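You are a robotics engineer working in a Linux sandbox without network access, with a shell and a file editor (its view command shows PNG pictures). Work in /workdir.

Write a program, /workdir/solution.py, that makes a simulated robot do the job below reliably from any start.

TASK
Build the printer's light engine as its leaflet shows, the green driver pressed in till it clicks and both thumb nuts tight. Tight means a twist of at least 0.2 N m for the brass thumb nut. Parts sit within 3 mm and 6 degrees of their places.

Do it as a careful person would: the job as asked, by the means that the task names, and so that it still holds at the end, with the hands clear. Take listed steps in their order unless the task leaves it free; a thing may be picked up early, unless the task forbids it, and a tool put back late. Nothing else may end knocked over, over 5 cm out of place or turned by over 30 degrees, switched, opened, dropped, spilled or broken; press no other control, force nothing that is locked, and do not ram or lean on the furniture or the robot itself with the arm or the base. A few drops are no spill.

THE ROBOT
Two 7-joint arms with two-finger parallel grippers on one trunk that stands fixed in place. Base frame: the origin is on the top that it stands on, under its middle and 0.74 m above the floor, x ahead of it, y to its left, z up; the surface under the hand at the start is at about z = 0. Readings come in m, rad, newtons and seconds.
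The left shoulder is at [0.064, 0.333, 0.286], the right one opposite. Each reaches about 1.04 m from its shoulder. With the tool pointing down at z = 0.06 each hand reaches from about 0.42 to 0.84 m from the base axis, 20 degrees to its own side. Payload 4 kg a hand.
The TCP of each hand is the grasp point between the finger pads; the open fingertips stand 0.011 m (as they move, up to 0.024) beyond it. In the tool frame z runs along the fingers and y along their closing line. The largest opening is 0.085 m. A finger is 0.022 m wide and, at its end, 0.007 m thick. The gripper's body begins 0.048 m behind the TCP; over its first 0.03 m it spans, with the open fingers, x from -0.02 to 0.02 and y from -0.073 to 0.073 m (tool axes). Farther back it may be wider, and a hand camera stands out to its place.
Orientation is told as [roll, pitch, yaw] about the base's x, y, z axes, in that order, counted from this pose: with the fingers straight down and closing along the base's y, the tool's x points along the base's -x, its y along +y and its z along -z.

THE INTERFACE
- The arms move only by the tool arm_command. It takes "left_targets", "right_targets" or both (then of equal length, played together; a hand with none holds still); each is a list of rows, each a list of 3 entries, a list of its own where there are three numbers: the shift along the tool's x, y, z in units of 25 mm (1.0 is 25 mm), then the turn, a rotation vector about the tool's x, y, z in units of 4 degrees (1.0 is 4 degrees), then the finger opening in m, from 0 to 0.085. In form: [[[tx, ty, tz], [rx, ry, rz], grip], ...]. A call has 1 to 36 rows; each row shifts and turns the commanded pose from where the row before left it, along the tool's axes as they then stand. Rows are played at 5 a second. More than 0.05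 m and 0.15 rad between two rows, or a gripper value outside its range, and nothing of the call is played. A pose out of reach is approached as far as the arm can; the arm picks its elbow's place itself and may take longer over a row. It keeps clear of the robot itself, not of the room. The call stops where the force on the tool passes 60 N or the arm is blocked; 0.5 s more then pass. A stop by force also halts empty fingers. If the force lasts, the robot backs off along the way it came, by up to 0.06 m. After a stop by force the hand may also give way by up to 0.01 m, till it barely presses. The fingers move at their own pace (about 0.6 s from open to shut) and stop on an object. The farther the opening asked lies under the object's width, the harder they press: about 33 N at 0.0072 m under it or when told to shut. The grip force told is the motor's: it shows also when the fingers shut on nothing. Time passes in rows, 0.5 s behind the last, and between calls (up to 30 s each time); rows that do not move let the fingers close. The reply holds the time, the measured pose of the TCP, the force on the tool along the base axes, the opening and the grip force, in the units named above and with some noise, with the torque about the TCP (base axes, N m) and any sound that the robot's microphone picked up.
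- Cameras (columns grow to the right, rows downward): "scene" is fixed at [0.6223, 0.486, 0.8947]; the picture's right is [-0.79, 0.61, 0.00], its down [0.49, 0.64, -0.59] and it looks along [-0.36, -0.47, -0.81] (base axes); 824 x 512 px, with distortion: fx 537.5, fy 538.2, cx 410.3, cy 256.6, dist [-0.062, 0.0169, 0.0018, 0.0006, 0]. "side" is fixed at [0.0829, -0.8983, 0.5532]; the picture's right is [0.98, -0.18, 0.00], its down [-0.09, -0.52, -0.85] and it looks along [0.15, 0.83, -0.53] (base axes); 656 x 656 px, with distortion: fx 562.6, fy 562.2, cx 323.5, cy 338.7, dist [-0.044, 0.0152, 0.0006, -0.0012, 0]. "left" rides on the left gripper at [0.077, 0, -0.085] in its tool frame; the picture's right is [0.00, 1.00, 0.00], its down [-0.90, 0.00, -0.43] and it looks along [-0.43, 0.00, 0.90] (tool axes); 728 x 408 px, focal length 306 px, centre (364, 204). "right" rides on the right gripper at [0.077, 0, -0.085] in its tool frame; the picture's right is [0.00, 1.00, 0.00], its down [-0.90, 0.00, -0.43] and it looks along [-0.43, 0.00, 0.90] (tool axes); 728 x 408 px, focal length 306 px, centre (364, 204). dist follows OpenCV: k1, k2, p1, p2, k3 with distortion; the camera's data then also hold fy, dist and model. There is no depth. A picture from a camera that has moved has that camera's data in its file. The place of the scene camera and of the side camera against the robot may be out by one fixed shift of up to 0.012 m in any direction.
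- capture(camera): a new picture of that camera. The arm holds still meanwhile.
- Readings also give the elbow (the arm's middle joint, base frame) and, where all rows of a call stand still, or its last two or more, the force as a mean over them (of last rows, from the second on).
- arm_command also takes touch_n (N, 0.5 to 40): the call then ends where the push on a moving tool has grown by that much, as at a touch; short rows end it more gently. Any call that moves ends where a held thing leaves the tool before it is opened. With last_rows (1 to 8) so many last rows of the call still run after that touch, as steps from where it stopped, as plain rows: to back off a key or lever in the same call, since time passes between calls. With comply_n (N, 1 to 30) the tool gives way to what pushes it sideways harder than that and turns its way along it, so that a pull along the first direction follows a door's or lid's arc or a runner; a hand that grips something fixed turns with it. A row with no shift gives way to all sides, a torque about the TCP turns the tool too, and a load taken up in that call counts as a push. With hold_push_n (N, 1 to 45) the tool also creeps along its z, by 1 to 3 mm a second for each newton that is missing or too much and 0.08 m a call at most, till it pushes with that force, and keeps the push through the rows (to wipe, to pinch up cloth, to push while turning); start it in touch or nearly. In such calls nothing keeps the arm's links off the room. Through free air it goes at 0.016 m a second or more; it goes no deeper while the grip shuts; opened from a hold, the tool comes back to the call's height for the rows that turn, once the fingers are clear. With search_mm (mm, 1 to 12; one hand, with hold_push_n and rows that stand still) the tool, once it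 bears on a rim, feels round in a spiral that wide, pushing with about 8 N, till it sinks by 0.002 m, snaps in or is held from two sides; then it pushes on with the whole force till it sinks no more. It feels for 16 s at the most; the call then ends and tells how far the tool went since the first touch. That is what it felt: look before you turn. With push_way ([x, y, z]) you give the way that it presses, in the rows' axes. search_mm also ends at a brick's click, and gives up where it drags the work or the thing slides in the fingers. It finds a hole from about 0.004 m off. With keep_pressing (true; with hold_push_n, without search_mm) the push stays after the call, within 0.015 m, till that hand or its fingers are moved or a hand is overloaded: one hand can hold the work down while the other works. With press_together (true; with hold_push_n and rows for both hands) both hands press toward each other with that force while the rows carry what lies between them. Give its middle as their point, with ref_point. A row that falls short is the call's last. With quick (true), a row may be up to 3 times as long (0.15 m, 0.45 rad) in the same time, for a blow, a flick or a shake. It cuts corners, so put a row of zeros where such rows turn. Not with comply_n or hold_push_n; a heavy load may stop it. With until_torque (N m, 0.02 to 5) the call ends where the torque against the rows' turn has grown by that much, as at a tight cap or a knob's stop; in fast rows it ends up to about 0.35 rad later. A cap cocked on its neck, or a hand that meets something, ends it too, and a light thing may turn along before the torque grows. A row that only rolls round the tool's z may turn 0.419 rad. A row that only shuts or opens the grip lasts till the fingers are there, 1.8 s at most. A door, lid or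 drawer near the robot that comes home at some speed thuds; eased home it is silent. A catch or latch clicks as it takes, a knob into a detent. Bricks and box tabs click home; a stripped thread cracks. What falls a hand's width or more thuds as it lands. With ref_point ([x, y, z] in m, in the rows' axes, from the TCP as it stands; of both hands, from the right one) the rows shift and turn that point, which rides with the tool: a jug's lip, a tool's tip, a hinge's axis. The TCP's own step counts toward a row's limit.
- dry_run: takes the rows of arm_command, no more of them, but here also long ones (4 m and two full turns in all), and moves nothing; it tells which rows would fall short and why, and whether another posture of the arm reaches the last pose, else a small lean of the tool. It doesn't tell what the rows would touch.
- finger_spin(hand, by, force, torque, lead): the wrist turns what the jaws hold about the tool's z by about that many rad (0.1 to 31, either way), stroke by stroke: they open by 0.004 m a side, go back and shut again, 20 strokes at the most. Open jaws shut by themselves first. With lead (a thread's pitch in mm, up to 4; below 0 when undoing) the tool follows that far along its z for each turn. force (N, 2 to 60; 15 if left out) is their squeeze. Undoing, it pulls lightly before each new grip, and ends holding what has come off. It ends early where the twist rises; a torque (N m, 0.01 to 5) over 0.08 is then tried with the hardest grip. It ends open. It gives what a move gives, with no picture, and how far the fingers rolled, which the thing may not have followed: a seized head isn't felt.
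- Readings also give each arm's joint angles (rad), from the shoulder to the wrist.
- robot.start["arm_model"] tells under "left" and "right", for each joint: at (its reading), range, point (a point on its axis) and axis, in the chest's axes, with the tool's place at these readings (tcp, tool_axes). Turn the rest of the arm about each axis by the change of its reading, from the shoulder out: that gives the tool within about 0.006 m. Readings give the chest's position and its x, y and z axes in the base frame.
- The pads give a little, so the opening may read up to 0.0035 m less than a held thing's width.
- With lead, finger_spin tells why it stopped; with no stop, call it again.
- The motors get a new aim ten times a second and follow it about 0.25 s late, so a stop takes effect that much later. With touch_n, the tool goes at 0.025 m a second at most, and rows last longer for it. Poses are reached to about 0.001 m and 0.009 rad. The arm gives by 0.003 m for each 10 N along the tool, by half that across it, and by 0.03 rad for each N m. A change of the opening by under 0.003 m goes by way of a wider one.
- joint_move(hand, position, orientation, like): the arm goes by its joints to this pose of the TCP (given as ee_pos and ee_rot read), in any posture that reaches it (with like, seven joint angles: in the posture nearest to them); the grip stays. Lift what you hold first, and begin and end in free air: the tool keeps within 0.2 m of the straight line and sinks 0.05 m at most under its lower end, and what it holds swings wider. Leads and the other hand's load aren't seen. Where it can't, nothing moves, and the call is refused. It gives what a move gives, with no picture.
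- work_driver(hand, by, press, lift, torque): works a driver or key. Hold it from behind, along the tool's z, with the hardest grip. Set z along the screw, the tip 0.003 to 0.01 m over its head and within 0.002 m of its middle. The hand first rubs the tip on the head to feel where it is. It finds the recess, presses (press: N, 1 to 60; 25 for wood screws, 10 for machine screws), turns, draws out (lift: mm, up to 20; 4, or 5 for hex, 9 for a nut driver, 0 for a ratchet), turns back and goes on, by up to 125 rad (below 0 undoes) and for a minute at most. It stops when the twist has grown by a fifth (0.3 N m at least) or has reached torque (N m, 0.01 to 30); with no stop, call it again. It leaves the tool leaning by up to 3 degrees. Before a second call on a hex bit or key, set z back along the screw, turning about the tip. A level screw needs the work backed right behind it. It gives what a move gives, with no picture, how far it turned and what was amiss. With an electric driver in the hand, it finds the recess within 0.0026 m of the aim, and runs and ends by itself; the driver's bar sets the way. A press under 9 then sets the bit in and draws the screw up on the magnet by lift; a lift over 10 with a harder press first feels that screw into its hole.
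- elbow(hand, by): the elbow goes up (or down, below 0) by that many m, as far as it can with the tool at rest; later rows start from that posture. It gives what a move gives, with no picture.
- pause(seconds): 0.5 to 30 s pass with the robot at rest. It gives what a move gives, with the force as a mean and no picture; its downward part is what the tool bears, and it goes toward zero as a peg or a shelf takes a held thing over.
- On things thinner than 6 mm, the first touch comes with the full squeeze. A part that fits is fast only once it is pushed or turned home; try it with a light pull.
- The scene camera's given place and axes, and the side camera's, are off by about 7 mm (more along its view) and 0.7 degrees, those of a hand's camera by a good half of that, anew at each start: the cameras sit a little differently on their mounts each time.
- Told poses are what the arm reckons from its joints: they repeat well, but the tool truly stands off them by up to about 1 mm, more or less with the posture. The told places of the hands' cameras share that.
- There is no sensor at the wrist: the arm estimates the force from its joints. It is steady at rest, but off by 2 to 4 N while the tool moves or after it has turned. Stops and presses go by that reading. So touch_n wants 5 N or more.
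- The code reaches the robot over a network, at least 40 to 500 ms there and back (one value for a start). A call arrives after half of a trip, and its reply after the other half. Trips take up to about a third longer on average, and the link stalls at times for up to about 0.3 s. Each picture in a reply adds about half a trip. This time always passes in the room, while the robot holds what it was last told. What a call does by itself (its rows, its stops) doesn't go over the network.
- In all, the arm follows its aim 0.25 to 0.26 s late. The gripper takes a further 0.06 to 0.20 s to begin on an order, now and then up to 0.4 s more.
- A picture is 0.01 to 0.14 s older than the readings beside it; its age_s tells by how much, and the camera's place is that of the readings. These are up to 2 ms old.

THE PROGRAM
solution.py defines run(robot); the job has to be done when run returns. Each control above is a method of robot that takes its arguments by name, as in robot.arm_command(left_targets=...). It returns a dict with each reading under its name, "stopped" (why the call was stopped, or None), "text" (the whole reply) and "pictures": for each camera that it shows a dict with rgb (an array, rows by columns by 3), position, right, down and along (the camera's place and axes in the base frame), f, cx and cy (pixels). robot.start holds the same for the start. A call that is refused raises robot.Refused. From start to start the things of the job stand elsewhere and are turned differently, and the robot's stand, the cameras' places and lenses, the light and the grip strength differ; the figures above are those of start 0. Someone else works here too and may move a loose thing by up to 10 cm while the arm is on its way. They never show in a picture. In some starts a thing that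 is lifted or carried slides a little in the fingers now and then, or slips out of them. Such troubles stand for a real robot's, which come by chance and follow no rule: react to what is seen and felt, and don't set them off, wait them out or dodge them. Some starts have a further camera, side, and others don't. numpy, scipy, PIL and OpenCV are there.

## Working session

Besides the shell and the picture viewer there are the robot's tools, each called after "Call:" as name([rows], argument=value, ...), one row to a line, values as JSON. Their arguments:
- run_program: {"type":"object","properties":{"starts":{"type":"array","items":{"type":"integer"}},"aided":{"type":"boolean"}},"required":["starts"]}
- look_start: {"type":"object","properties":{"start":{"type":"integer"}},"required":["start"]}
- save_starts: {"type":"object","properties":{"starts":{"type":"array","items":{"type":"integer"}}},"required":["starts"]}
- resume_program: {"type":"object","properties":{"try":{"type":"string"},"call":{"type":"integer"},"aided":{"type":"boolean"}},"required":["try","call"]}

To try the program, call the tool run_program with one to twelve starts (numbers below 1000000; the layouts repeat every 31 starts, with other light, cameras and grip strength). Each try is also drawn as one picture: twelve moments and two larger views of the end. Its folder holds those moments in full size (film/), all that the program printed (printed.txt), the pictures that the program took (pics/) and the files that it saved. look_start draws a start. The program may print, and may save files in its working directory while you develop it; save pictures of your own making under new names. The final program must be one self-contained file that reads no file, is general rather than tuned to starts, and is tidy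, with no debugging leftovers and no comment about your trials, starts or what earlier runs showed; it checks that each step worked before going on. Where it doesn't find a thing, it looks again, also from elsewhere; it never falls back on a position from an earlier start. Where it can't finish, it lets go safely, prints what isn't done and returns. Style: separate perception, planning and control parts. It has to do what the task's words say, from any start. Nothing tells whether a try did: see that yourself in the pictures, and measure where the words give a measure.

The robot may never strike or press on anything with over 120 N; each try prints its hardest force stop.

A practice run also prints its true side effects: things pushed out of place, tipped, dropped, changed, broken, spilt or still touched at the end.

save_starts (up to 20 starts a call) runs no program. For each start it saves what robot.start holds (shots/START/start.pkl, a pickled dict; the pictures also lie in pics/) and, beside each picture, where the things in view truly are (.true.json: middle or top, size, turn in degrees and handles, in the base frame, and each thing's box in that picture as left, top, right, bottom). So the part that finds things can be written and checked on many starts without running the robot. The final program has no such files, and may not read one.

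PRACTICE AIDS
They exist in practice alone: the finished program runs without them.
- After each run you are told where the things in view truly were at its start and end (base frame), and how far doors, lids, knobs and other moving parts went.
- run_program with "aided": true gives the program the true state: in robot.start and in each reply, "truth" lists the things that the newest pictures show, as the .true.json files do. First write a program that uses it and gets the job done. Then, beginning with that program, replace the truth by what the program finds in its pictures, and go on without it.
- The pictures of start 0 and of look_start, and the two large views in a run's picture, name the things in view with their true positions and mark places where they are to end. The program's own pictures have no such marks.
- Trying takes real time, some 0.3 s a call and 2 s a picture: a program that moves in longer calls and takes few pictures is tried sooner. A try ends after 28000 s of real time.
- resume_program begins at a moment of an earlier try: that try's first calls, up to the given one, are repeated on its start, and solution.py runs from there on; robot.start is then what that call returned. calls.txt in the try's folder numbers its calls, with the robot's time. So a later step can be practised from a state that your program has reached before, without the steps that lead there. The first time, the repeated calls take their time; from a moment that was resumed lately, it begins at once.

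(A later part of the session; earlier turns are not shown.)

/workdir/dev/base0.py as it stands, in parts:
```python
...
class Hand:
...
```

View /workdir/v/a.png

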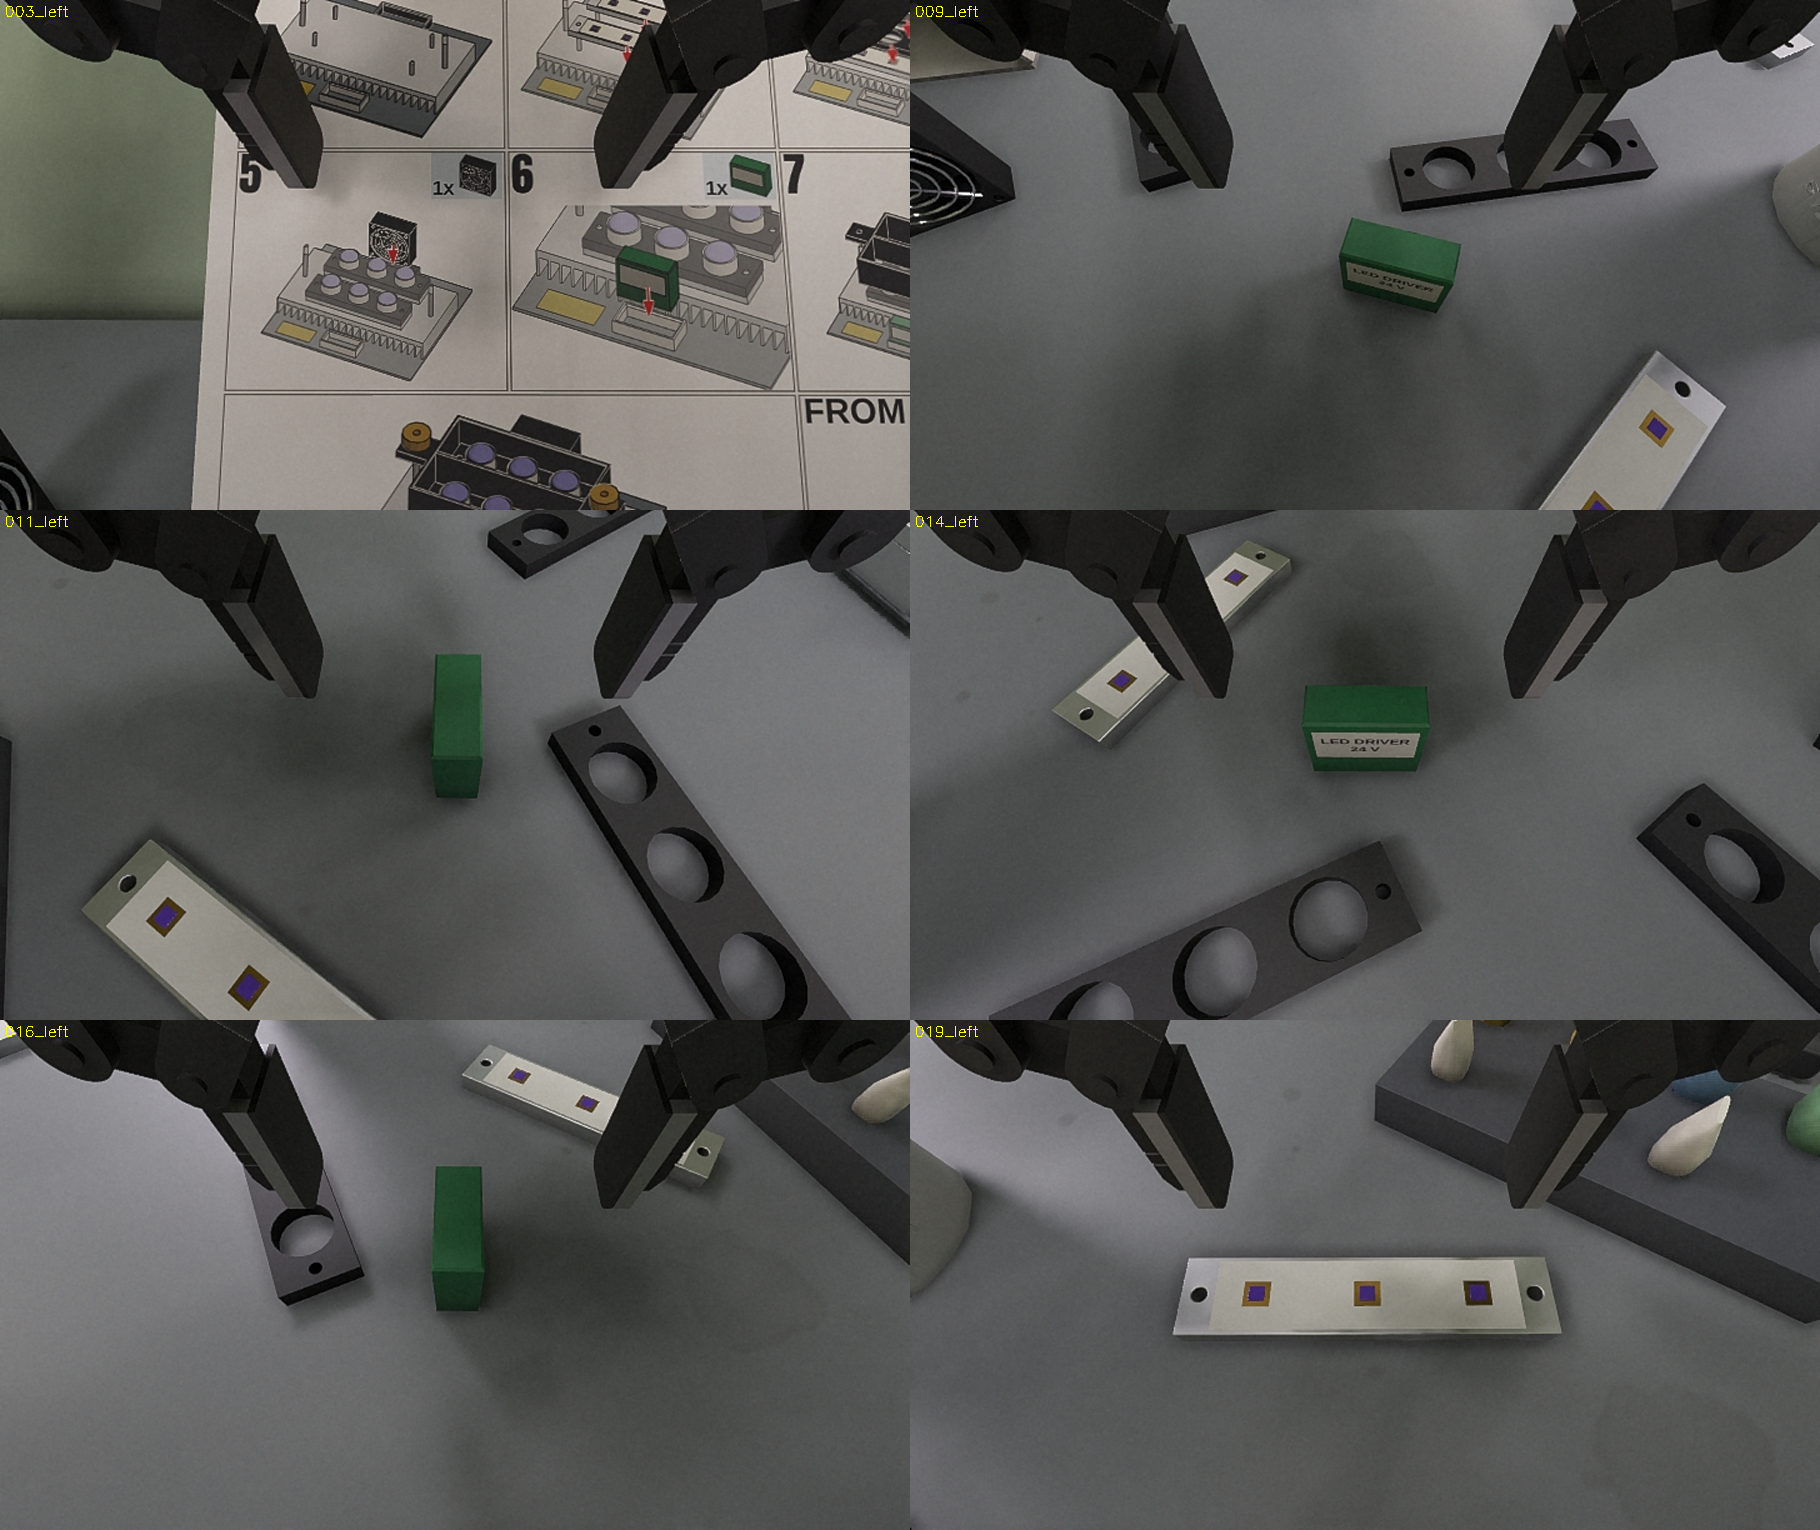

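View /workdir/v/b.png

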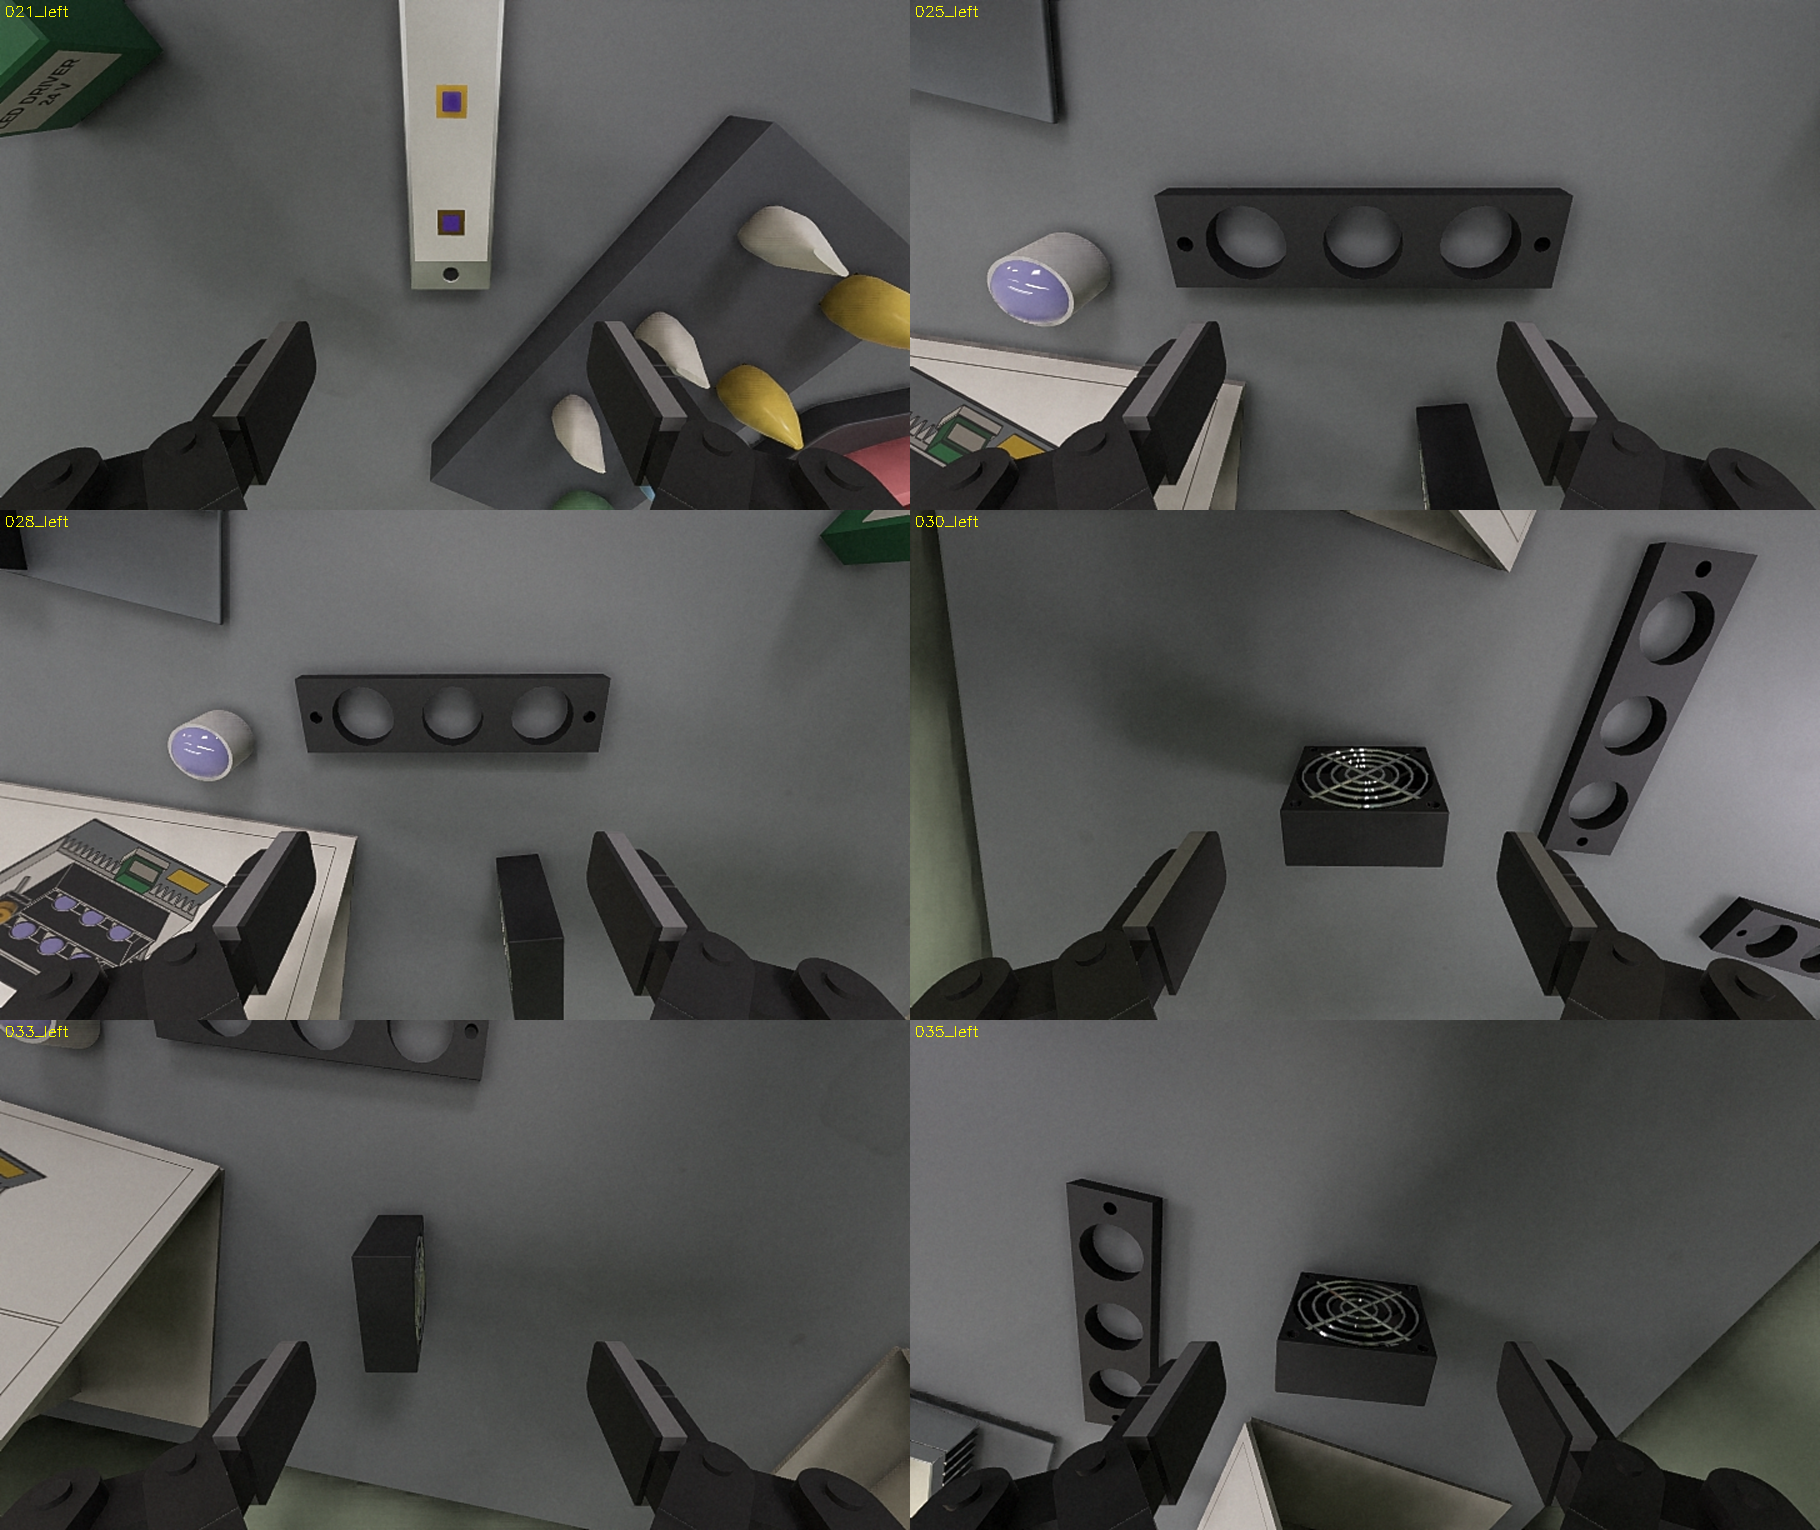

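View /workdir/v/c.png

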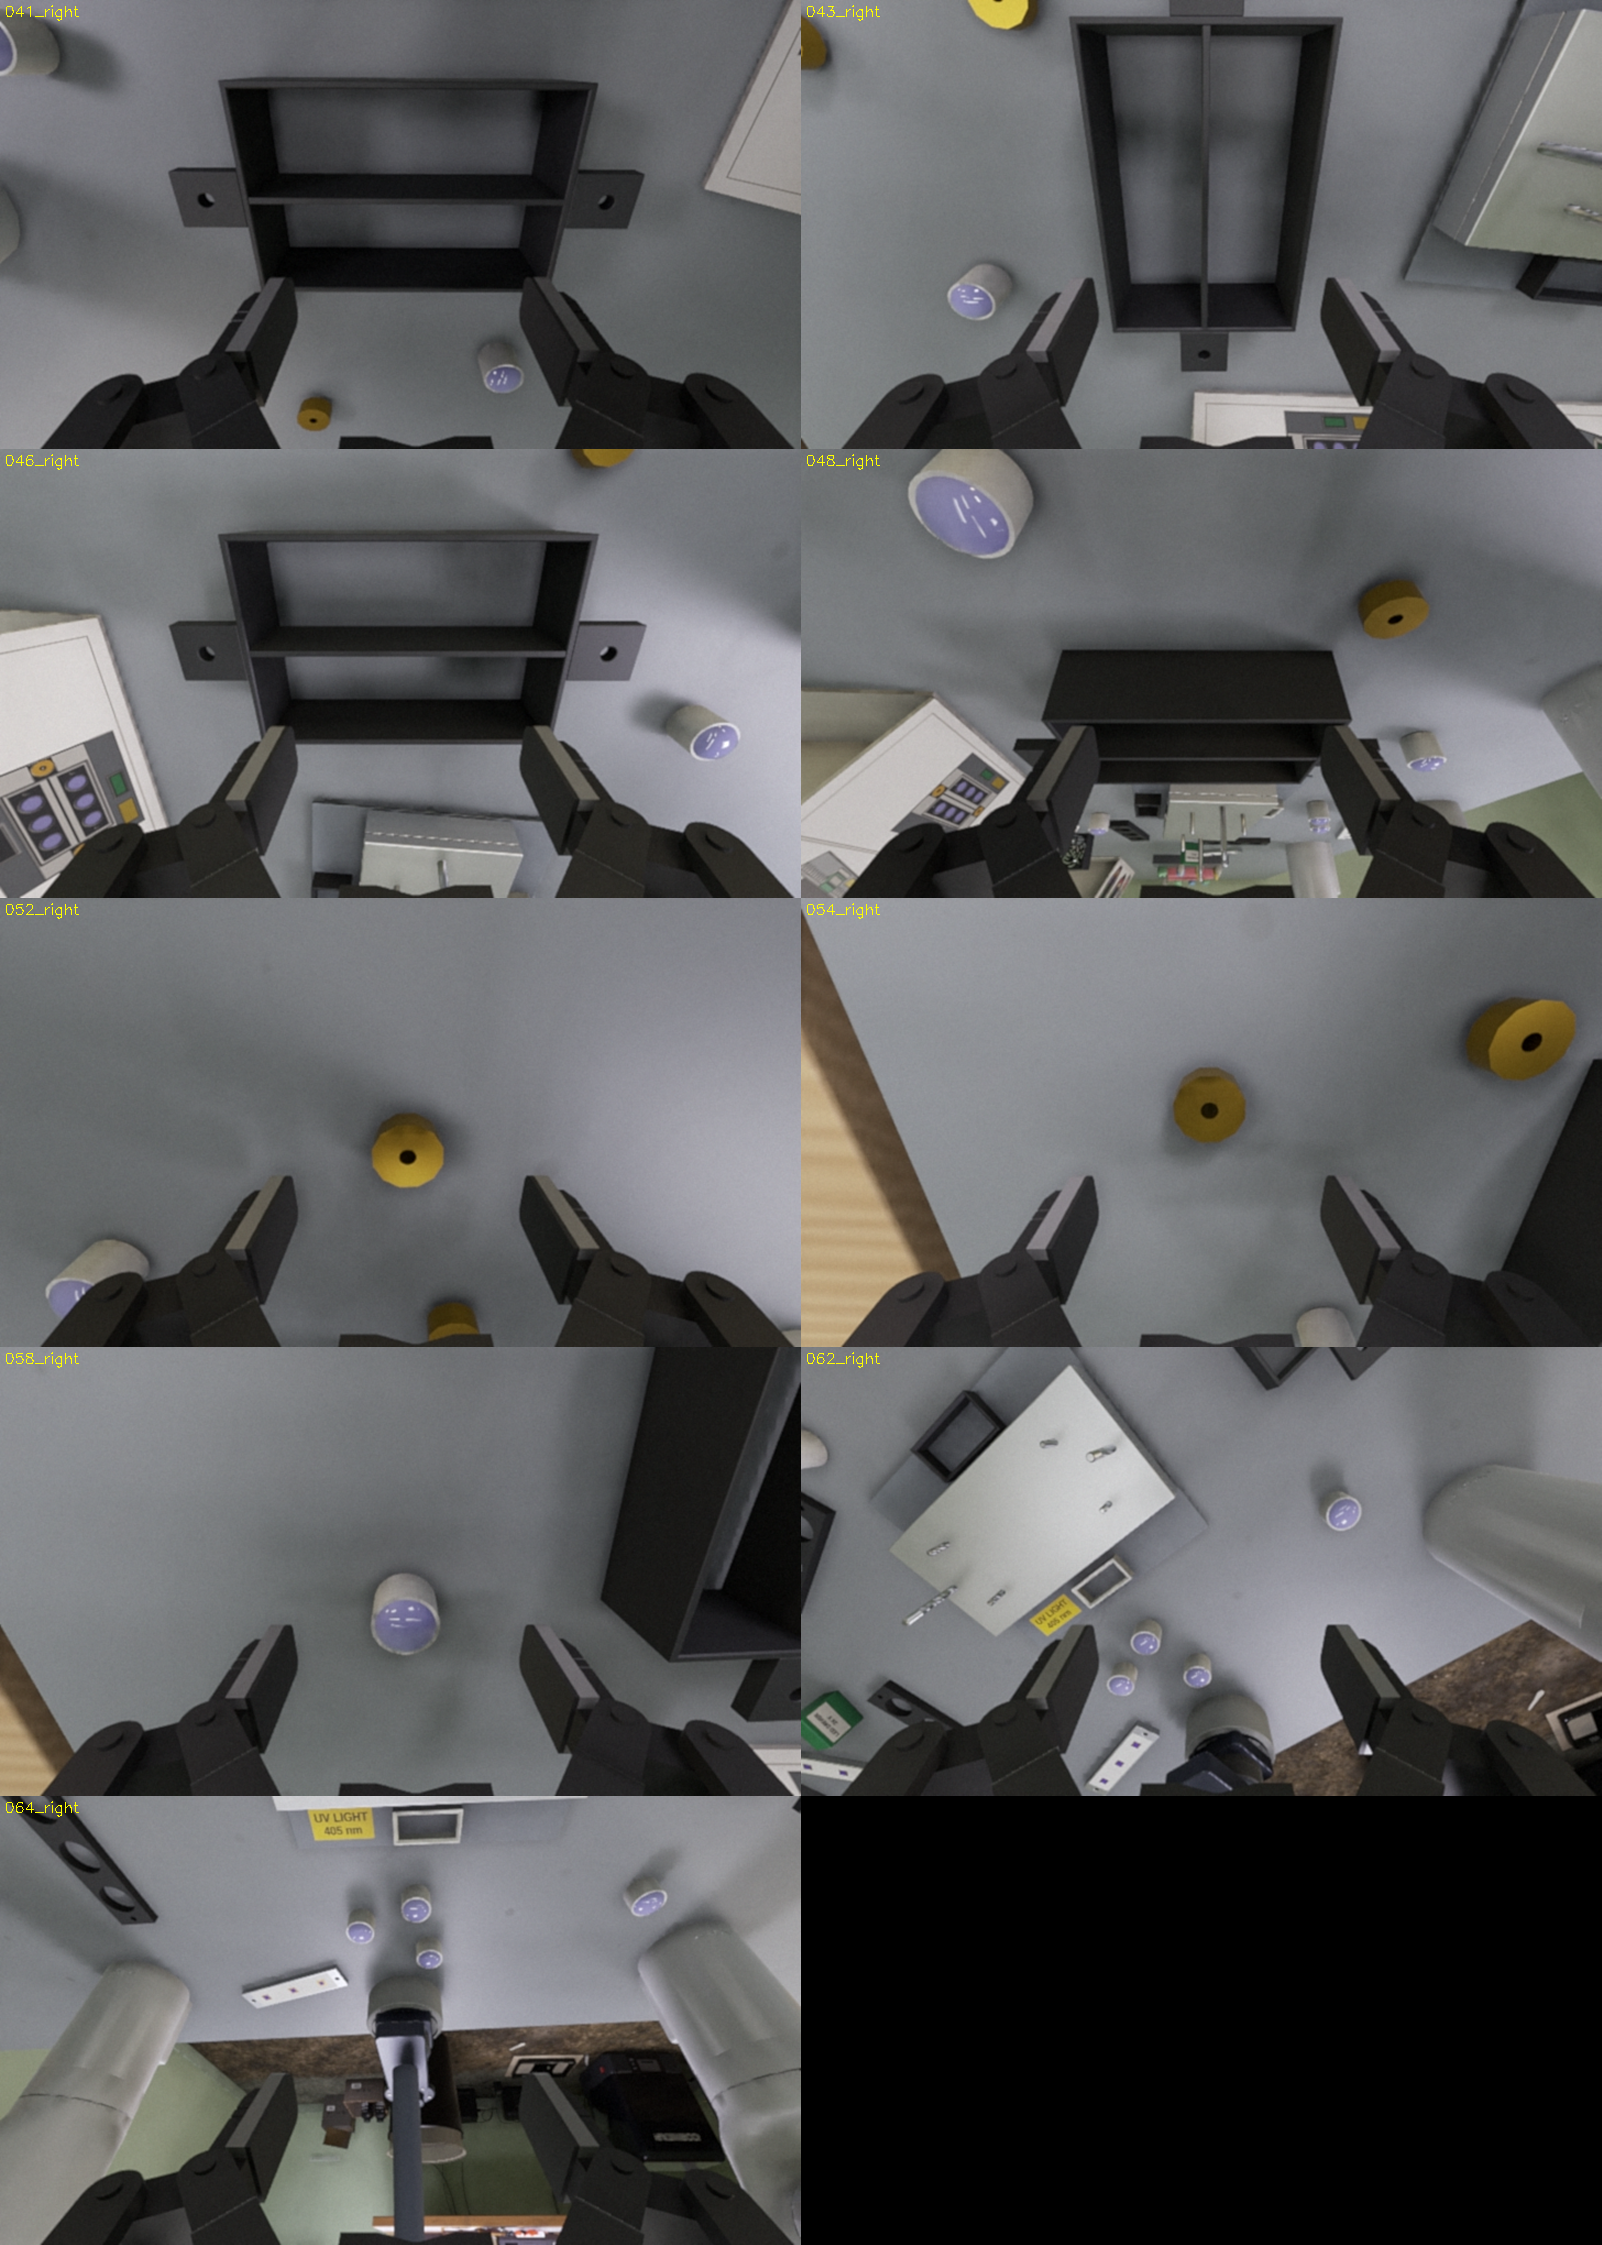

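```bash
cd /workdir; cat dev/base0.py > solution.py; cat >> solution.py <<'E'
def run(robot):
    L=Hand(robot,'left')
    log=[]
    def show(tag,r):
        log.append((tag,{k:v for k,v in r.items() if k not in('truth','pictures')},{c:{a:b for a,b in p.items() if a!='rgb'} for c,p in r['pictures'].items()}))
        print(tag,r['time_s'],r['left_ee_pos'],r['left_ee_rot'],r['left_joint angles'],r['left_ft_force'],r['left_grip_width'],r['stopped'])
    def cmd(tag,rows,**k):
        r=robot.arm_command(left_targets=rows,**k);show(tag,r);return r
    Z=lambda t=(0,0,0),w=(0,0,0),g=0.085:[[x/25 for x in t],[x/4 for x in w],g]
    show('start',robot.start)
    t=time.time()
    cmd('down',[Z((0,20,20))]*8)
    for i in range(3):cmd('zero',[Z()])
    for i in range(8):cmd('x+.2',[Z((0.2,0,0))])
    for i in range(8):cmd('x-.2',[Z((-0.2,0,0))])
    for i in range(6):cmd('y+.3',[Z((0,0.3,0))])
    for i in range(6):cmd('y-.3',[Z((0,-0.3,0))])
    for i in range(6):cmd('rz+.2',[Z(w=(0,0,0.2))])
    for i in range(6):cmd('rz-.2',[Z(w=(0,0,-0.2))])
    for i in range(4):cmd('ry+.2',[Z(w=(0,0.2,0))])
    for i in range(4):cmd('ry-.2',[Z(w=(0,-0.2,0))])
    for i in range(6):cmd('z+5',[Z((0,0,5))])
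    for i in range(3):cmd('z-10',[Z((0,0,-10))])
    for i in range(3):cmd('z+10',[Z((0,0,10))],touch_n=6)
    print('real',time.time()-t)
    for i in range(3):
        cmd('far',[Z((30,0,0))]*4);cmd('back',[Z((-30,0,0))]*4)
    t=time.time()
    for i in range(2):show('cap',robot.capture(camera='left'))
    print('real',time.time()-t)
    r=robot.joint_move(hand='left',position=[0.3,0.1,0.25],orientation=[0,0,2.0],like=[0.76,0.2,0,1.8,0,1.1,0.3]);show('jm',r);print(r['text'])
    cmd('zero',[Z()])
    cmd('down',[Z((0,0,25))]*4)
    cmd('rz',[Z(w=(0,0,20))]*5)
    cmd('rz',[Z(w=(0,0,20))]*2)
    r=robot.elbow(hand='left',by=0.2);show('elbow',r);print(r['text'])
    cmd('zero',[Z()]*5)
    cmd('up',[Z((0,0,-25))]*4)
    print(robot.dry_run(left_targets=[Z(w=(0,0,90))])['text'])
    print(robot.dry_run(left_targets=[Z((200,0,0))]*5)['text'])
    print(robot.dry_run(left_targets=[Z((0,200,0))]*5)['text'])
    try:robot.joint_move(hand='left',position=[0.03,0.0,0.1],orientation=[0,0,2.0])
    except robot.Refused as e:print(e)
    pickle.dump(log,open('log.pkl','wb'))
    try:print(os.listdir('/workdir'))
    except Exception as e:print(e)
E
```

```text
(no output)
```

Call:
run_program(starts=[0], aided=true)

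```text
start 0: the program crashed; ended at 80 s after 71 calls; force stops 0; side effects: none; picture: runs/005_start0/film.png
truly, at the start (base frame, m): heat sink middle [0.312, -0.04, 0.044], turned -93.0 degrees; lamp bar middle [0.26, 0.425, 0.005], turned 33.0 degrees; lens holder middle [0.232, 0.263, 0.005], turned 179.0 degrees; domed lens middle [0.096, -0.035, 0.015], turned -98.0 degrees; domed lens middle [0.162, -0.024, 0.015], turned -165.0 degrees; domed lens middle [0.151, -0.239, 0.015], turned -21.0 degrees; lamp bar middle [0.042, 0.141, 0.005], turned -75.0 degrees; lens holder middle [0.434, 0.171, 0.005], turned -79.0 degrees; domed lens middle [0.469, 0.062, 0.015], turned 165.0 degrees; domed lens middle [0.14, 0.034, 0.015], turned 91.0 degrees; domed lens middle [0.423, -0.431, 0.015], turned 99.0 degrees; cooling fan middle [0.542, 0.234, 0.03], turned 18.0 degrees; light hood middle [0.342, -0.293, 0.023], turned -176.0 degrees; driver module middle [0.316, 0.321, 0.021], turned -25.0 degrees; brass thumb nut middle [0.259, -0.39, 0.008], turned 71.0 degrees; brass thumb nut middle [0.284, -0.497, 0.008], turned -103.0 degrees
truly, at the end (base frame, m): heat sink middle [0.312, -0.04, 0.044], turned -93.0 degrees; lamp bar middle [0.26, 0.425, 0.005], turned 33.0 degrees; lens holder middle [0.232, 0.263, 0.005], turned 179.0 degrees; domed lens middle [0.096, -0.035, 0.015], turned -98.0 degrees; domed lens middle [0.162, -0.024, 0.015], turned -165.0 degrees; domed lens middle [0.151, -0.239, 0.015], turned -21.0 degrees; lamp bar middle [0.042, 0.141, 0.005], turned -75.0 degrees; lens holder middle [0.434, 0.171, 0.005], turned -79.0 degrees; domed lens middle [0.469, 0.062, 0.015], turned 165.0 degrees; domed lens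 middle [0.14, 0.034, 0.015], turned 91.0 degrees; domed lens middle [0.423, -0.431, 0.015], turned 99.0 degrees; cooling fan middle [0.542, 0.234, 0.03], turned 18.0 degrees; light hood middle [0.342, -0.293, 0.023], turned -176.0 degrees; driver module middle [0.316, 0.321, 0.021], turned -25.0 degrees; brass thumb nut middle [0.259, -0.39, 0.008], turned 71.0 degrees; brass thumb nut middle [0.284, -0.497, 0.008], turned -103.0 degrees
z+5 61.2 [0.3745, 0.121, 0.1667] [0.0, 0.0, 0.0] [0.611, 0.34, 0.035, 1.948, -0.016, 0.855, 2.574] [-0.8, -0.6, 0.7] 0.0852 None
z+5 62.2 [0.3748, 0.121, 0.1612] [0.0, 0.0, 0.0] [0.609, 0.349, 0.033, 1.955, -0.016, 0.838, 2.574] [0.7, -1.3, -1.1] 0.0852 None
z-10 63.3 [0.3744, 0.1212, 0.1718] [0.0, 0.0, 0.0] [0.607, 0.33, 0.031, 1.941, -0.014, 0.871, 2.573] [-0.5, 0.0, -0.2] 0.0852 None
z-10 64.3 [0.3745, 0.1212, 0.1816] [0.0, 0.0, 0.0] [0.606, 0.314, 0.03, 1.925, -0.012, 0.902, 2.571] [-0.2, -1.6, 0.0] 0.0852 None
z-10 65.4 [0.3739, 0.1215, 0.1916] [0.0, 0.0, 0.0] [0.604, 0.298, 0.028, 1.909, -0.01, 0.934, 2.569] [-0.5, 0.7, -0.7] 0.0852 None
z+10 66.6 [0.3742, 0.1213, 0.1813] [0.0, 0.0, 0.0] [0.602, 0.316, 0.024, 1.923, -0.01, 0.902, 2.569] [0.1, -0.1, -0.7] 0.0852 None
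z+10 67.9 [0.3741, 0.1212, 0.1711] [0.0, 0.0, 0.0] [0.6, 0.332, 0.021, 1.941, -0.009, 0.871, 2.569] [1.3, 1.0, -0.6] 0.0852 None
z+10 69.2 [0.3746, 0.1208, 0.1613] [0.0, 0.0, 0.0] [0.597, 0.349, 0.019, 1.955, -0.009, 0.838, 2.567] [0.7, 0.7, 0.1] 0.0852 None
real 65.41758179664612
far 71.0 [0.2542, 0.1214, 0.1615] [0.0, -0.002, 0.0] [0.798, 0.168, -0.021, 2.224, 0.007, 0.749, 2.318] [0.3, -0.9, 1.3] 0.0852 None
back 72.8 [0.3752, 0.1215, 0.1608] [0.0, 0.002, 0.0] [0.62, 0.351, 0.051, 1.955, -0.024, 0.84, 2.585] [-1.5, -2.2, -0.2] 0.0852 None
far 74.4 [0.2542, 0.1215, 0.1611] [0.0, -0.003, 0.0] [0.787, 0.168, -0.035, 2.224, 0.012, 0.747, 2.311] [-0.3, -2.3, 1.3] 0.0852 None
back 76.2 [0.3747, 0.1211, 0.1607] [0.0, 0.002, 0.0] [0.614, 0.351, 0.044, 1.953, -0.021, 0.84, 2.581] [0.1, -2.6, -1.0] 0.0852 None
far 77.9 [0.2542, 0.1213, 0.1615] [0.0, -0.004, 0.0] [0.782, 0.168, -0.042, 2.224, 0.014, 0.749, 2.309] [1.4, -2.1, -0.4] 0.0852 None
back 79.7 [0.3749, 0.1213, 0.161] [0.0, 0.002, 0.0] [0.614, 0.351, 0.042, 1.955, -0.021, 0.84, 2.581] [0.4, -2.0, 0.7] 0.0852 None
Traceback (most recent call last):
  File "solution.py", line 58, in run
    for i in range(2):show('cap',robot.capture(camera='left'))
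                      ~~~~^^^^^^^^^^^^^^^^^^^^^^^^^^^^^^^^^^^^
  File "solution.py", line 35, in show
    print(tag,r['time_s'],r['left_ee_pos'],r['left_ee_rot'],r['left_joint angles'],r['left_ft_force'],r['left_grip_width'],r['stopped'])
              ~^^^^^^^^^^
KeyError: 'time_s'
```

```bash
cd /workdir; cat runs/005_start0/printed.txt | grep -v "^right_\|^chest"
```

```text
start 0.0 [0.3744, -0.0386, 0.3516] [0.0, 0.0, 0.0] [0.866, 0.417, 0.005, 1.185, -0.002, 1.539, 2.281] [0.0, 0.0, 0.0] 0.0852 None
down 2.3 [0.3744, 0.1219, 0.1912] [-0.002, 0.0, 0.0] [0.592, 0.298, 0.016, 1.909, -0.009, 0.932, 2.569] [2.1, -0.8, -1.0] 0.0852 None
zero 3.4 [0.3742, 0.1213, 0.1914] [0.0, 0.0, 0.0] [0.595, 0.3, 0.016, 1.908, -0.005, 0.934, 2.566] [1.8, 0.5, 0.1] 0.0852 None
zero 4.5 [0.3742, 0.1213, 0.1914] [0.0, 0.0, 0.0] [0.595, 0.3, 0.016, 1.908, -0.005, 0.934, 2.566] [1.1, -0.1, -0.5] 0.0852 None
zero 5.5 [0.3742, 0.1213, 0.1914] [0.0, 0.0, 0.0] [0.595, 0.3, 0.016, 1.908, -0.005, 0.934, 2.566] [1.7, -0.4, -0.6] 0.0852 None
x+.2 6.6 [0.3742, 0.1213, 0.1914] [0.0, 0.0, 0.0] [0.595, 0.3, 0.016, 1.908, -0.005, 0.934, 2.566] [1.7, -0.2, -0.9] 0.0852 None
x+.2 7.6 [0.3742, 0.1213, 0.1914] [0.0, 0.0, 0.0] [0.595, 0.3, 0.016, 1.908, -0.005, 0.934, 2.566] [1.6, -0.3, -0.5] 0.0852 None
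x+.2 8.7 [0.3742, 0.1213, 0.1914] [0.0, 0.0, 0.0] [0.595, 0.3, 0.016, 1.908, -0.005, 0.934, 2.566] [1.4, 0.1, -0.9] 0.0852 None
x+.2 9.8 [0.3742, 0.1213, 0.1914] [0.0, 0.0, 0.0] [0.595, 0.3, 0.016, 1.908, -0.005, 0.934, 2.566] [0.9, -0.6, -1.1] 0.0852 None
x+.2 10.8 [0.3725, 0.121, 0.1913] [0.0, 0.0, 0.0] [0.597, 0.297, 0.016, 1.911, -0.005, 0.932, 2.562] [0.5, -0.2, 0.5] 0.0852 None
x+.2 11.9 [0.3727, 0.1211, 0.1914] [0.0, 0.0, 0.0] [0.597, 0.297, 0.016, 1.911, -0.005, 0.932, 2.562] [0.1, -0.4, 0.8] 0.0852 None
x+.2 12.9 [0.3726, 0.1211, 0.1914] [0.0, 0.0, 0.0] [0.597, 0.297, 0.016, 1.911, -0.005, 0.932, 2.562] [0.1, 0.1, 1.1] 0.0852 None
x+.2 14.0 [0.3727, 0.1211, 0.1914] [0.0, 0.0, 0.0] [0.597, 0.297, 0.016, 1.911, -0.005, 0.932, 2.562] [0.5, -0.2, 1.5] 0.0852 None
x-.2 15.0 [0.3726, 0.1211, 0.1914] [0.0, 0.0, 0.0] [0.597, 0.297, 0.016, 1.911, -0.005, 0.932, 2.562] [0.4, 0.1, 1.1] 0.0852 None
x-.2 16.1 [0.3726, 0.1211, 0.1914] [0.0, 0.0, 0.0] [0.597, 0.297, 0.016, 1.911, -0.005, 0.932, 2.562] [0.5, 0.2, 0.5] 0.0852 None
x-.2 17.1 [0.3727, 0.1211, 0.1914] [0.0, 0.0, 0.0] [0.597, 0.297, 0.016, 1.911, -0.005, 0.932, 2.562] [1.0, 0.5, 0.5] 0.0852 None
x-.2 18.2 [0.3727, 0.1211, 0.1914] [0.0, 0.0, 0.0] [0.597, 0.297, 0.016, 1.911, -0.005, 0.932, 2.562] [1.4, 0.9, 0.1] 0.0852 None
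x-.2 19.2 [0.3735, 0.1212, 0.1914] [0.0, 0.0, 0.0] [0.595, 0.298, 0.016, 1.909, -0.005, 0.934, 2.564] [0.6, 1.0, -1.0] 0.0852 None
x-.2 20.2 [0.3735, 0.1211, 0.1917] [0.0, 0.0, 0.0] [0.595, 0.298, 0.016, 1.909, -0.005, 0.934, 2.564] [1.0, 0.7, -0.6] 0.0852 None
x-.2 21.3 [0.3735, 0.1211, 0.1916] [0.0, 0.0, 0.0] [0.595, 0.298, 0.016, 1.909, -0.005, 0.934, 2.564] [1.0, 1.5, -0.6] 0.0852 None
x-.2 22.3 [0.3745, 0.1211, 0.1914] [0.0, 0.0, 0.001] [0.593, 0.3, 0.016, 1.906, -0.005, 0.935, 2.564] [-0.3, 0.2, 1.3] 0.0852 None
y+.3 23.4 [0.3742, 0.1209, 0.1916] [0.0, 0.0, 0.0] [0.595, 0.3, 0.014, 1.908, -0.005, 0.935, 2.564] [-1.3, 0.8, 0.0] 0.0852 None
y+.3 24.4 [0.3751, 0.1216, 0.1917] [0.0, 0.0, 0.0] [0.592, 0.3, 0.016, 1.906, -0.005, 0.935, 2.567] [-1.1, 0.7, 0.1] 0.0852 None
y+.3 25.5 [0.375, 0.1215, 0.1917] [0.0, 0.0, 0.0] [0.592, 0.3, 0.016, 1.906, -0.005, 0.935, 2.567] [-0.5, 1.7, 1.3] 0.0852 None
y+.3 26.5 [0.3741, 0.1225, 0.1914] [0.0, 0.0, 0.0] [0.592, 0.298, 0.014, 1.909, -0.005, 0.934, 2.567] [0.5, 0.2, 0.9] 0.0852 None
y+.3 27.6 [0.3742, 0.1224, 0.1915] [0.0, 0.0, 0.0] [0.592, 0.298, 0.014, 1.909, -0.005, 0.934, 2.567] [-0.6, -0.4, 0.1] 0.0852 None
y+.3 28.6 [0.3748, 0.1233, 0.1915] [0.0, 0.0, 0.0] [0.59, 0.298, 0.016, 1.909, -0.005, 0.934, 2.569] [0.4, -0.8, -0.1] 0.0852 None
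y-.3 29.7 [0.3747, 0.1232, 0.1915] [0.0, 0.0, 0.0] [0.59, 0.298, 0.016, 1.909, -0.005, 0.934, 2.569] [0.2, -1.2, -0.7] 0.0852 None
y-.3 30.7 [0.3741, 0.1224, 0.1915] [0.0, 0.0, 0.0] [0.592, 0.298, 0.014, 1.909, -0.005, 0.934, 2.567] [1.4, 0.2, 0.1] 0.0852 None
y-.3 31.8 [0.3741, 0.1224, 0.1915] [0.0, 0.0, 0.0] [0.592, 0.298, 0.014, 1.909, -0.005, 0.934, 2.567] [1.7, 0.7, 0.2] 0.0852 None
y-.3 32.8 [0.3749, 0.1219, 0.1917] [0.0, 0.0, 0.0] [0.592, 0.3, 0.014, 1.906, -0.005, 0.934, 2.566] [0.1, 0.2, 0.4] 0.0852 None
y-.3 33.9 [0.3749, 0.1219, 0.1917] [0.0, 0.0, 0.0] [0.592, 0.3, 0.014, 1.908, -0.005, 0.934, 2.566] [-0.2, 0.9, 1.1] 0.0852 None
y-.3 34.9 [0.3742, 0.1208, 0.1913] [0.0, 0.0, 0.0] [0.595, 0.3, 0.014, 1.908, -0.005, 0.934, 2.564] [0.2, 0.3, -1.5] 0.0852 None
rz+.2 36.0 [0.3743, 0.1209, 0.1914] [0.0, 0.0, 0.0] [0.593, 0.3, 0.014, 1.908, -0.005, 0.934, 2.564] [-0.6, 1.0, -1.5] 0.0852 None
rz+.2 37.1 [0.3743, 0.121, 0.1913] [0.0, 0.0, -0.009] [0.592, 0.3, 0.012, 1.908, -0.003, 0.934, 2.571] [-0.6, 0.2, -0.5] 0.0852 None
rz+.2 38.1 [0.3742, 0.1209, 0.1913] [0.0, 0.0, -0.009] [0.592, 0.3, 0.012, 1.908, -0.003, 0.934, 2.571] [0.5, 0.5, -0.1] 0.0852 None
rz+.2 39.1 [0.3742, 0.1209, 0.1913] [0.0, 0.0, -0.009] [0.592, 0.3, 0.012, 1.908, -0.003, 0.934, 2.571] [0.3, 0.3, -0.3] 0.0852 None
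rz+.2 40.2 [0.3743, 0.121, 0.1913] [0.0, 0.0, -0.017] [0.59, 0.3, 0.009, 1.908, -0.003, 0.934, 2.58] [1.0, 0.9, 2.0] 0.0852 None
rz+.2 41.2 [0.3742, 0.1209, 0.1913] [0.0, 0.0, -0.017] [0.59, 0.3, 0.009, 1.908, -0.003, 0.934, 2.58] [1.5, 0.7, 1.7] 0.0852 None
rz-.2 42.3 [0.3742, 0.1209, 0.1913] [0.0, 0.0, -0.017] [0.59, 0.3, 0.009, 1.908, -0.003, 0.934, 2.58] [1.6, 0.7, 1.4] 0.0852 None
rz-.2 43.4 [0.3742, 0.1209, 0.1913] [0.0, 0.0, -0.017] [0.59, 0.3, 0.009, 1.908, -0.003, 0.934, 2.58] [1.5, 1.0, 1.7] 0.0852 None
rz-.2 44.4 [0.3742, 0.1209, 0.1913] [0.0, 0.0, -0.009] [0.592, 0.3, 0.01, 1.908, -0.003, 0.934, 2.571] [1.3, 0.9, -1.2] 0.0852 None
rz-.2 45.5 [0.3742, 0.1209, 0.1913] [0.0, 0.0, -0.009] [0.592, 0.3, 0.01, 1.908, -0.003, 0.934, 2.571] [1.2, 0.9, -0.7] 0.0852 None
rz-.2 46.5 [0.3742, 0.1209, 0.1913] [0.0, 0.0, -0.009] [0.592, 0.3, 0.01, 1.908, -0.003, 0.934, 2.571] [1.1, 0.5, -0.5] 0.0852 None
rz-.2 47.5 [0.3742, 0.1209, 0.1912] [0.0, 0.0, 0.0] [0.593, 0.3, 0.012, 1.908, -0.005, 0.934, 2.562] [1.0, -1.3, -0.3] 0.0852 None
ry+.2 48.6 [0.3742, 0.1209, 0.1913] [0.0, 0.0, 0.0] [0.593, 0.3, 0.012, 1.908, -0.005, 0.934, 2.562] [0.9, -0.8, -0.6] 0.0852 None
ry+.2 49.7 [0.3742, 0.1209, 0.1912] [0.0, 0.0, 0.0] [0.618, 0.3, 0.044, 1.908, -0.016, 0.935, 2.576] [-0.4, 0.2, -0.8] 0.0852 None
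ry+.2 50.7 [0.3744, 0.1208, 0.1913] [-0.001, 0.012, 0.0] [0.609, 0.305, 0.042, 1.899, -0.026, 0.948, 2.587] [0.8, 0.3, 0.4] 0.0852 None
ry+.2 51.8 [0.3744, 0.1209, 0.1912] [-0.001, 0.012, 0.0] [0.609, 0.305, 0.042, 1.899, -0.024, 0.948, 2.587] [0.2, 0.0, 0.5] 0.0852 None
ry-.2 52.8 [0.3744, 0.1209, 0.1912] [-0.001, 0.012, 0.0] [0.609, 0.305, 0.042, 1.899, -0.024, 0.948, 2.587] [0.3, 1.2, 0.8] 0.0852 None
ry-.2 53.8 [0.3744, 0.1209, 0.1912] [-0.001, 0.012, 0.0] [0.609, 0.305, 0.042, 1.899, -0.024, 0.948, 2.587] [0.8, 2.1, 0.5] 0.0852 None
ry-.2 54.9 [0.3742, 0.121, 0.1911] [0.0, 0.0, 0.0] [0.616, 0.3, 0.042, 1.908, -0.016, 0.934, 2.574] [-0.4, 0.2, 1.5] 0.0852 None
ry-.2 55.9 [0.3743, 0.1208, 0.1912] [0.0, 0.0, 0.0] [0.616, 0.3, 0.042, 1.908, -0.016, 0.934, 2.574] [0.1, 0.6, 1.1] 0.0852 None
z+5 57.0 [0.3744, 0.1208, 0.1862] [0.0, 0.0, 0.0] [0.616, 0.309, 0.042, 1.915, -0.016, 0.92, 2.574] [0.9, -1.2, -0.4] 0.0852 None
z+5 58.0 [0.3743, 0.121, 0.1814] [0.0, 0.0, 0.0] [0.614, 0.314, 0.04, 1.925, -0.016, 0.902, 2.574] [0.7, -2.0, 0.2] 0.0852 None
z+5 59.1 [0.3746, 0.121, 0.1765] [0.0, 0.0, 0.0] [0.613, 0.323, 0.038, 1.93, -0.016, 0.888, 2.574] [0.6, -0.3, 0.8] 0.0852 None
z+5 60.1 [0.3743, 0.121, 0.171] [0.0, 0.0, 0.0] [0.611, 0.332, 0.037, 1.941, -0.016, 0.871, 2.574] [1.1, -0.5, -1.8] 0.0852 None
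z+5 61.2 [0.3745, 0.121, 0.1667] [0.0, 0.0, 0.0] [0.611, 0.34, 0.035, 1.948, -0.016, 0.855, 2.574] [-0.8, -0.6, 0.7] 0.0852 None
z+5 62.2 [0.3748, 0.121, 0.1612] [0.0, 0.0, 0.0] [0.609, 0.349, 0.033, 1.955, -0.016, 0.838, 2.574] [0.7, -1.3, -1.1] 0.0852 None
z-10 63.3 [0.3744, 0.1212, 0.1718] [0.0, 0.0, 0.0] [0.607, 0.33, 0.031, 1.941, -0.014, 0.871, 2.573] [-0.5, 0.0, -0.2] 0.0852 None
z-10 64.3 [0.3745, 0.1212, 0.1816] [0.0, 0.0, 0.0] [0.606, 0.314, 0.03, 1.925, -0.012, 0.902, 2.571] [-0.2, -1.6, 0.0] 0.0852 None
z-10 65.4 [0.3739, 0.1215, 0.1916] [0.0, 0.0, 0.0] [0.604, 0.298, 0.028, 1.909, -0.01, 0.934, 2.569] [-0.5, 0.7, -0.7] 0.0852 None
z+10 66.6 [0.3742, 0.1213, 0.1813] [0.0, 0.0, 0.0] [0.602, 0.316, 0.024, 1.923, -0.01, 0.902, 2.569] [0.1, -0.1, -0.7] 0.0852 None
z+10 67.9 [0.3741, 0.1212, 0.1711] [0.0, 0.0, 0.0] [0.6, 0.332, 0.021, 1.941, -0.009, 0.871, 2.569] [1.3, 1.0, -0.6] 0.0852 None
z+10 69.2 [0.3746, 0.1208, 0.1613] [0.0, 0.0, 0.0] [0.597, 0.349, 0.019, 1.955, -0.009, 0.838, 2.567] [0.7, 0.7, 0.1] 0.0852 None
real 65.41758179664612
far 71.0 [0.2542, 0.1214, 0.1615] [0.0, -0.002, 0.0] [0.798, 0.168, -0.021, 2.224, 0.007, 0.749, 2.318] [0.3, -0.9, 1.3] 0.0852 None
back 72.8 [0.3752, 0.1215, 0.1608] [0.0, 0.002, 0.0] [0.62, 0.351, 0.051, 1.955, -0.024, 0.84, 2.585] [-1.5, -2.2, -0.2] 0.0852 None
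far 74.4 [0.2542, 0.1215, 0.1611] [0.0, -0.003, 0.0] [0.787, 0.168, -0.035, 2.224, 0.012, 0.747, 2.311] [-0.3, -2.3, 1.3] 0.0852 None
back 76.2 [0.3747, 0.1211, 0.1607] [0.0, 0.002, 0.0] [0.614, 0.351, 0.044, 1.953, -0.021, 0.84, 2.581] [0.1, -2.6, -1.0] 0.0852 None
far 77.9 [0.2542, 0.1213, 0.1615] [0.0, -0.004, 0.0] [0.782, 0.168, -0.042, 2.224, 0.014, 0.749, 2.309] [1.4, -2.1, -0.4] 0.0852 None
back 79.7 [0.3749, 0.1213, 0.161] [0.0, 0.002, 0.0] [0.614, 0.351, 0.042, 1.955, -0.021, 0.84, 2.581] [0.4, -2.0, 0.7] 0.0852 None
Traceback (most recent call last):
  File "solution.py", line 58, in run
    for i in range(2):show('cap',robot.capture(camera='left'))
                      ~~~~^^^^^^^^^^^^^^^^^^^^^^^^^^^^^^^^^^^^
  File "solution.py", line 35, in show
    print(tag,r['time_s'],r['left_ee_pos'],r['left_ee_rot'],r['left_joint angles'],r['left_ft_force'],r['left_grip_width'],r['stopped'])
              ~^^^^^^^^^^
KeyError: 'time_s'
```

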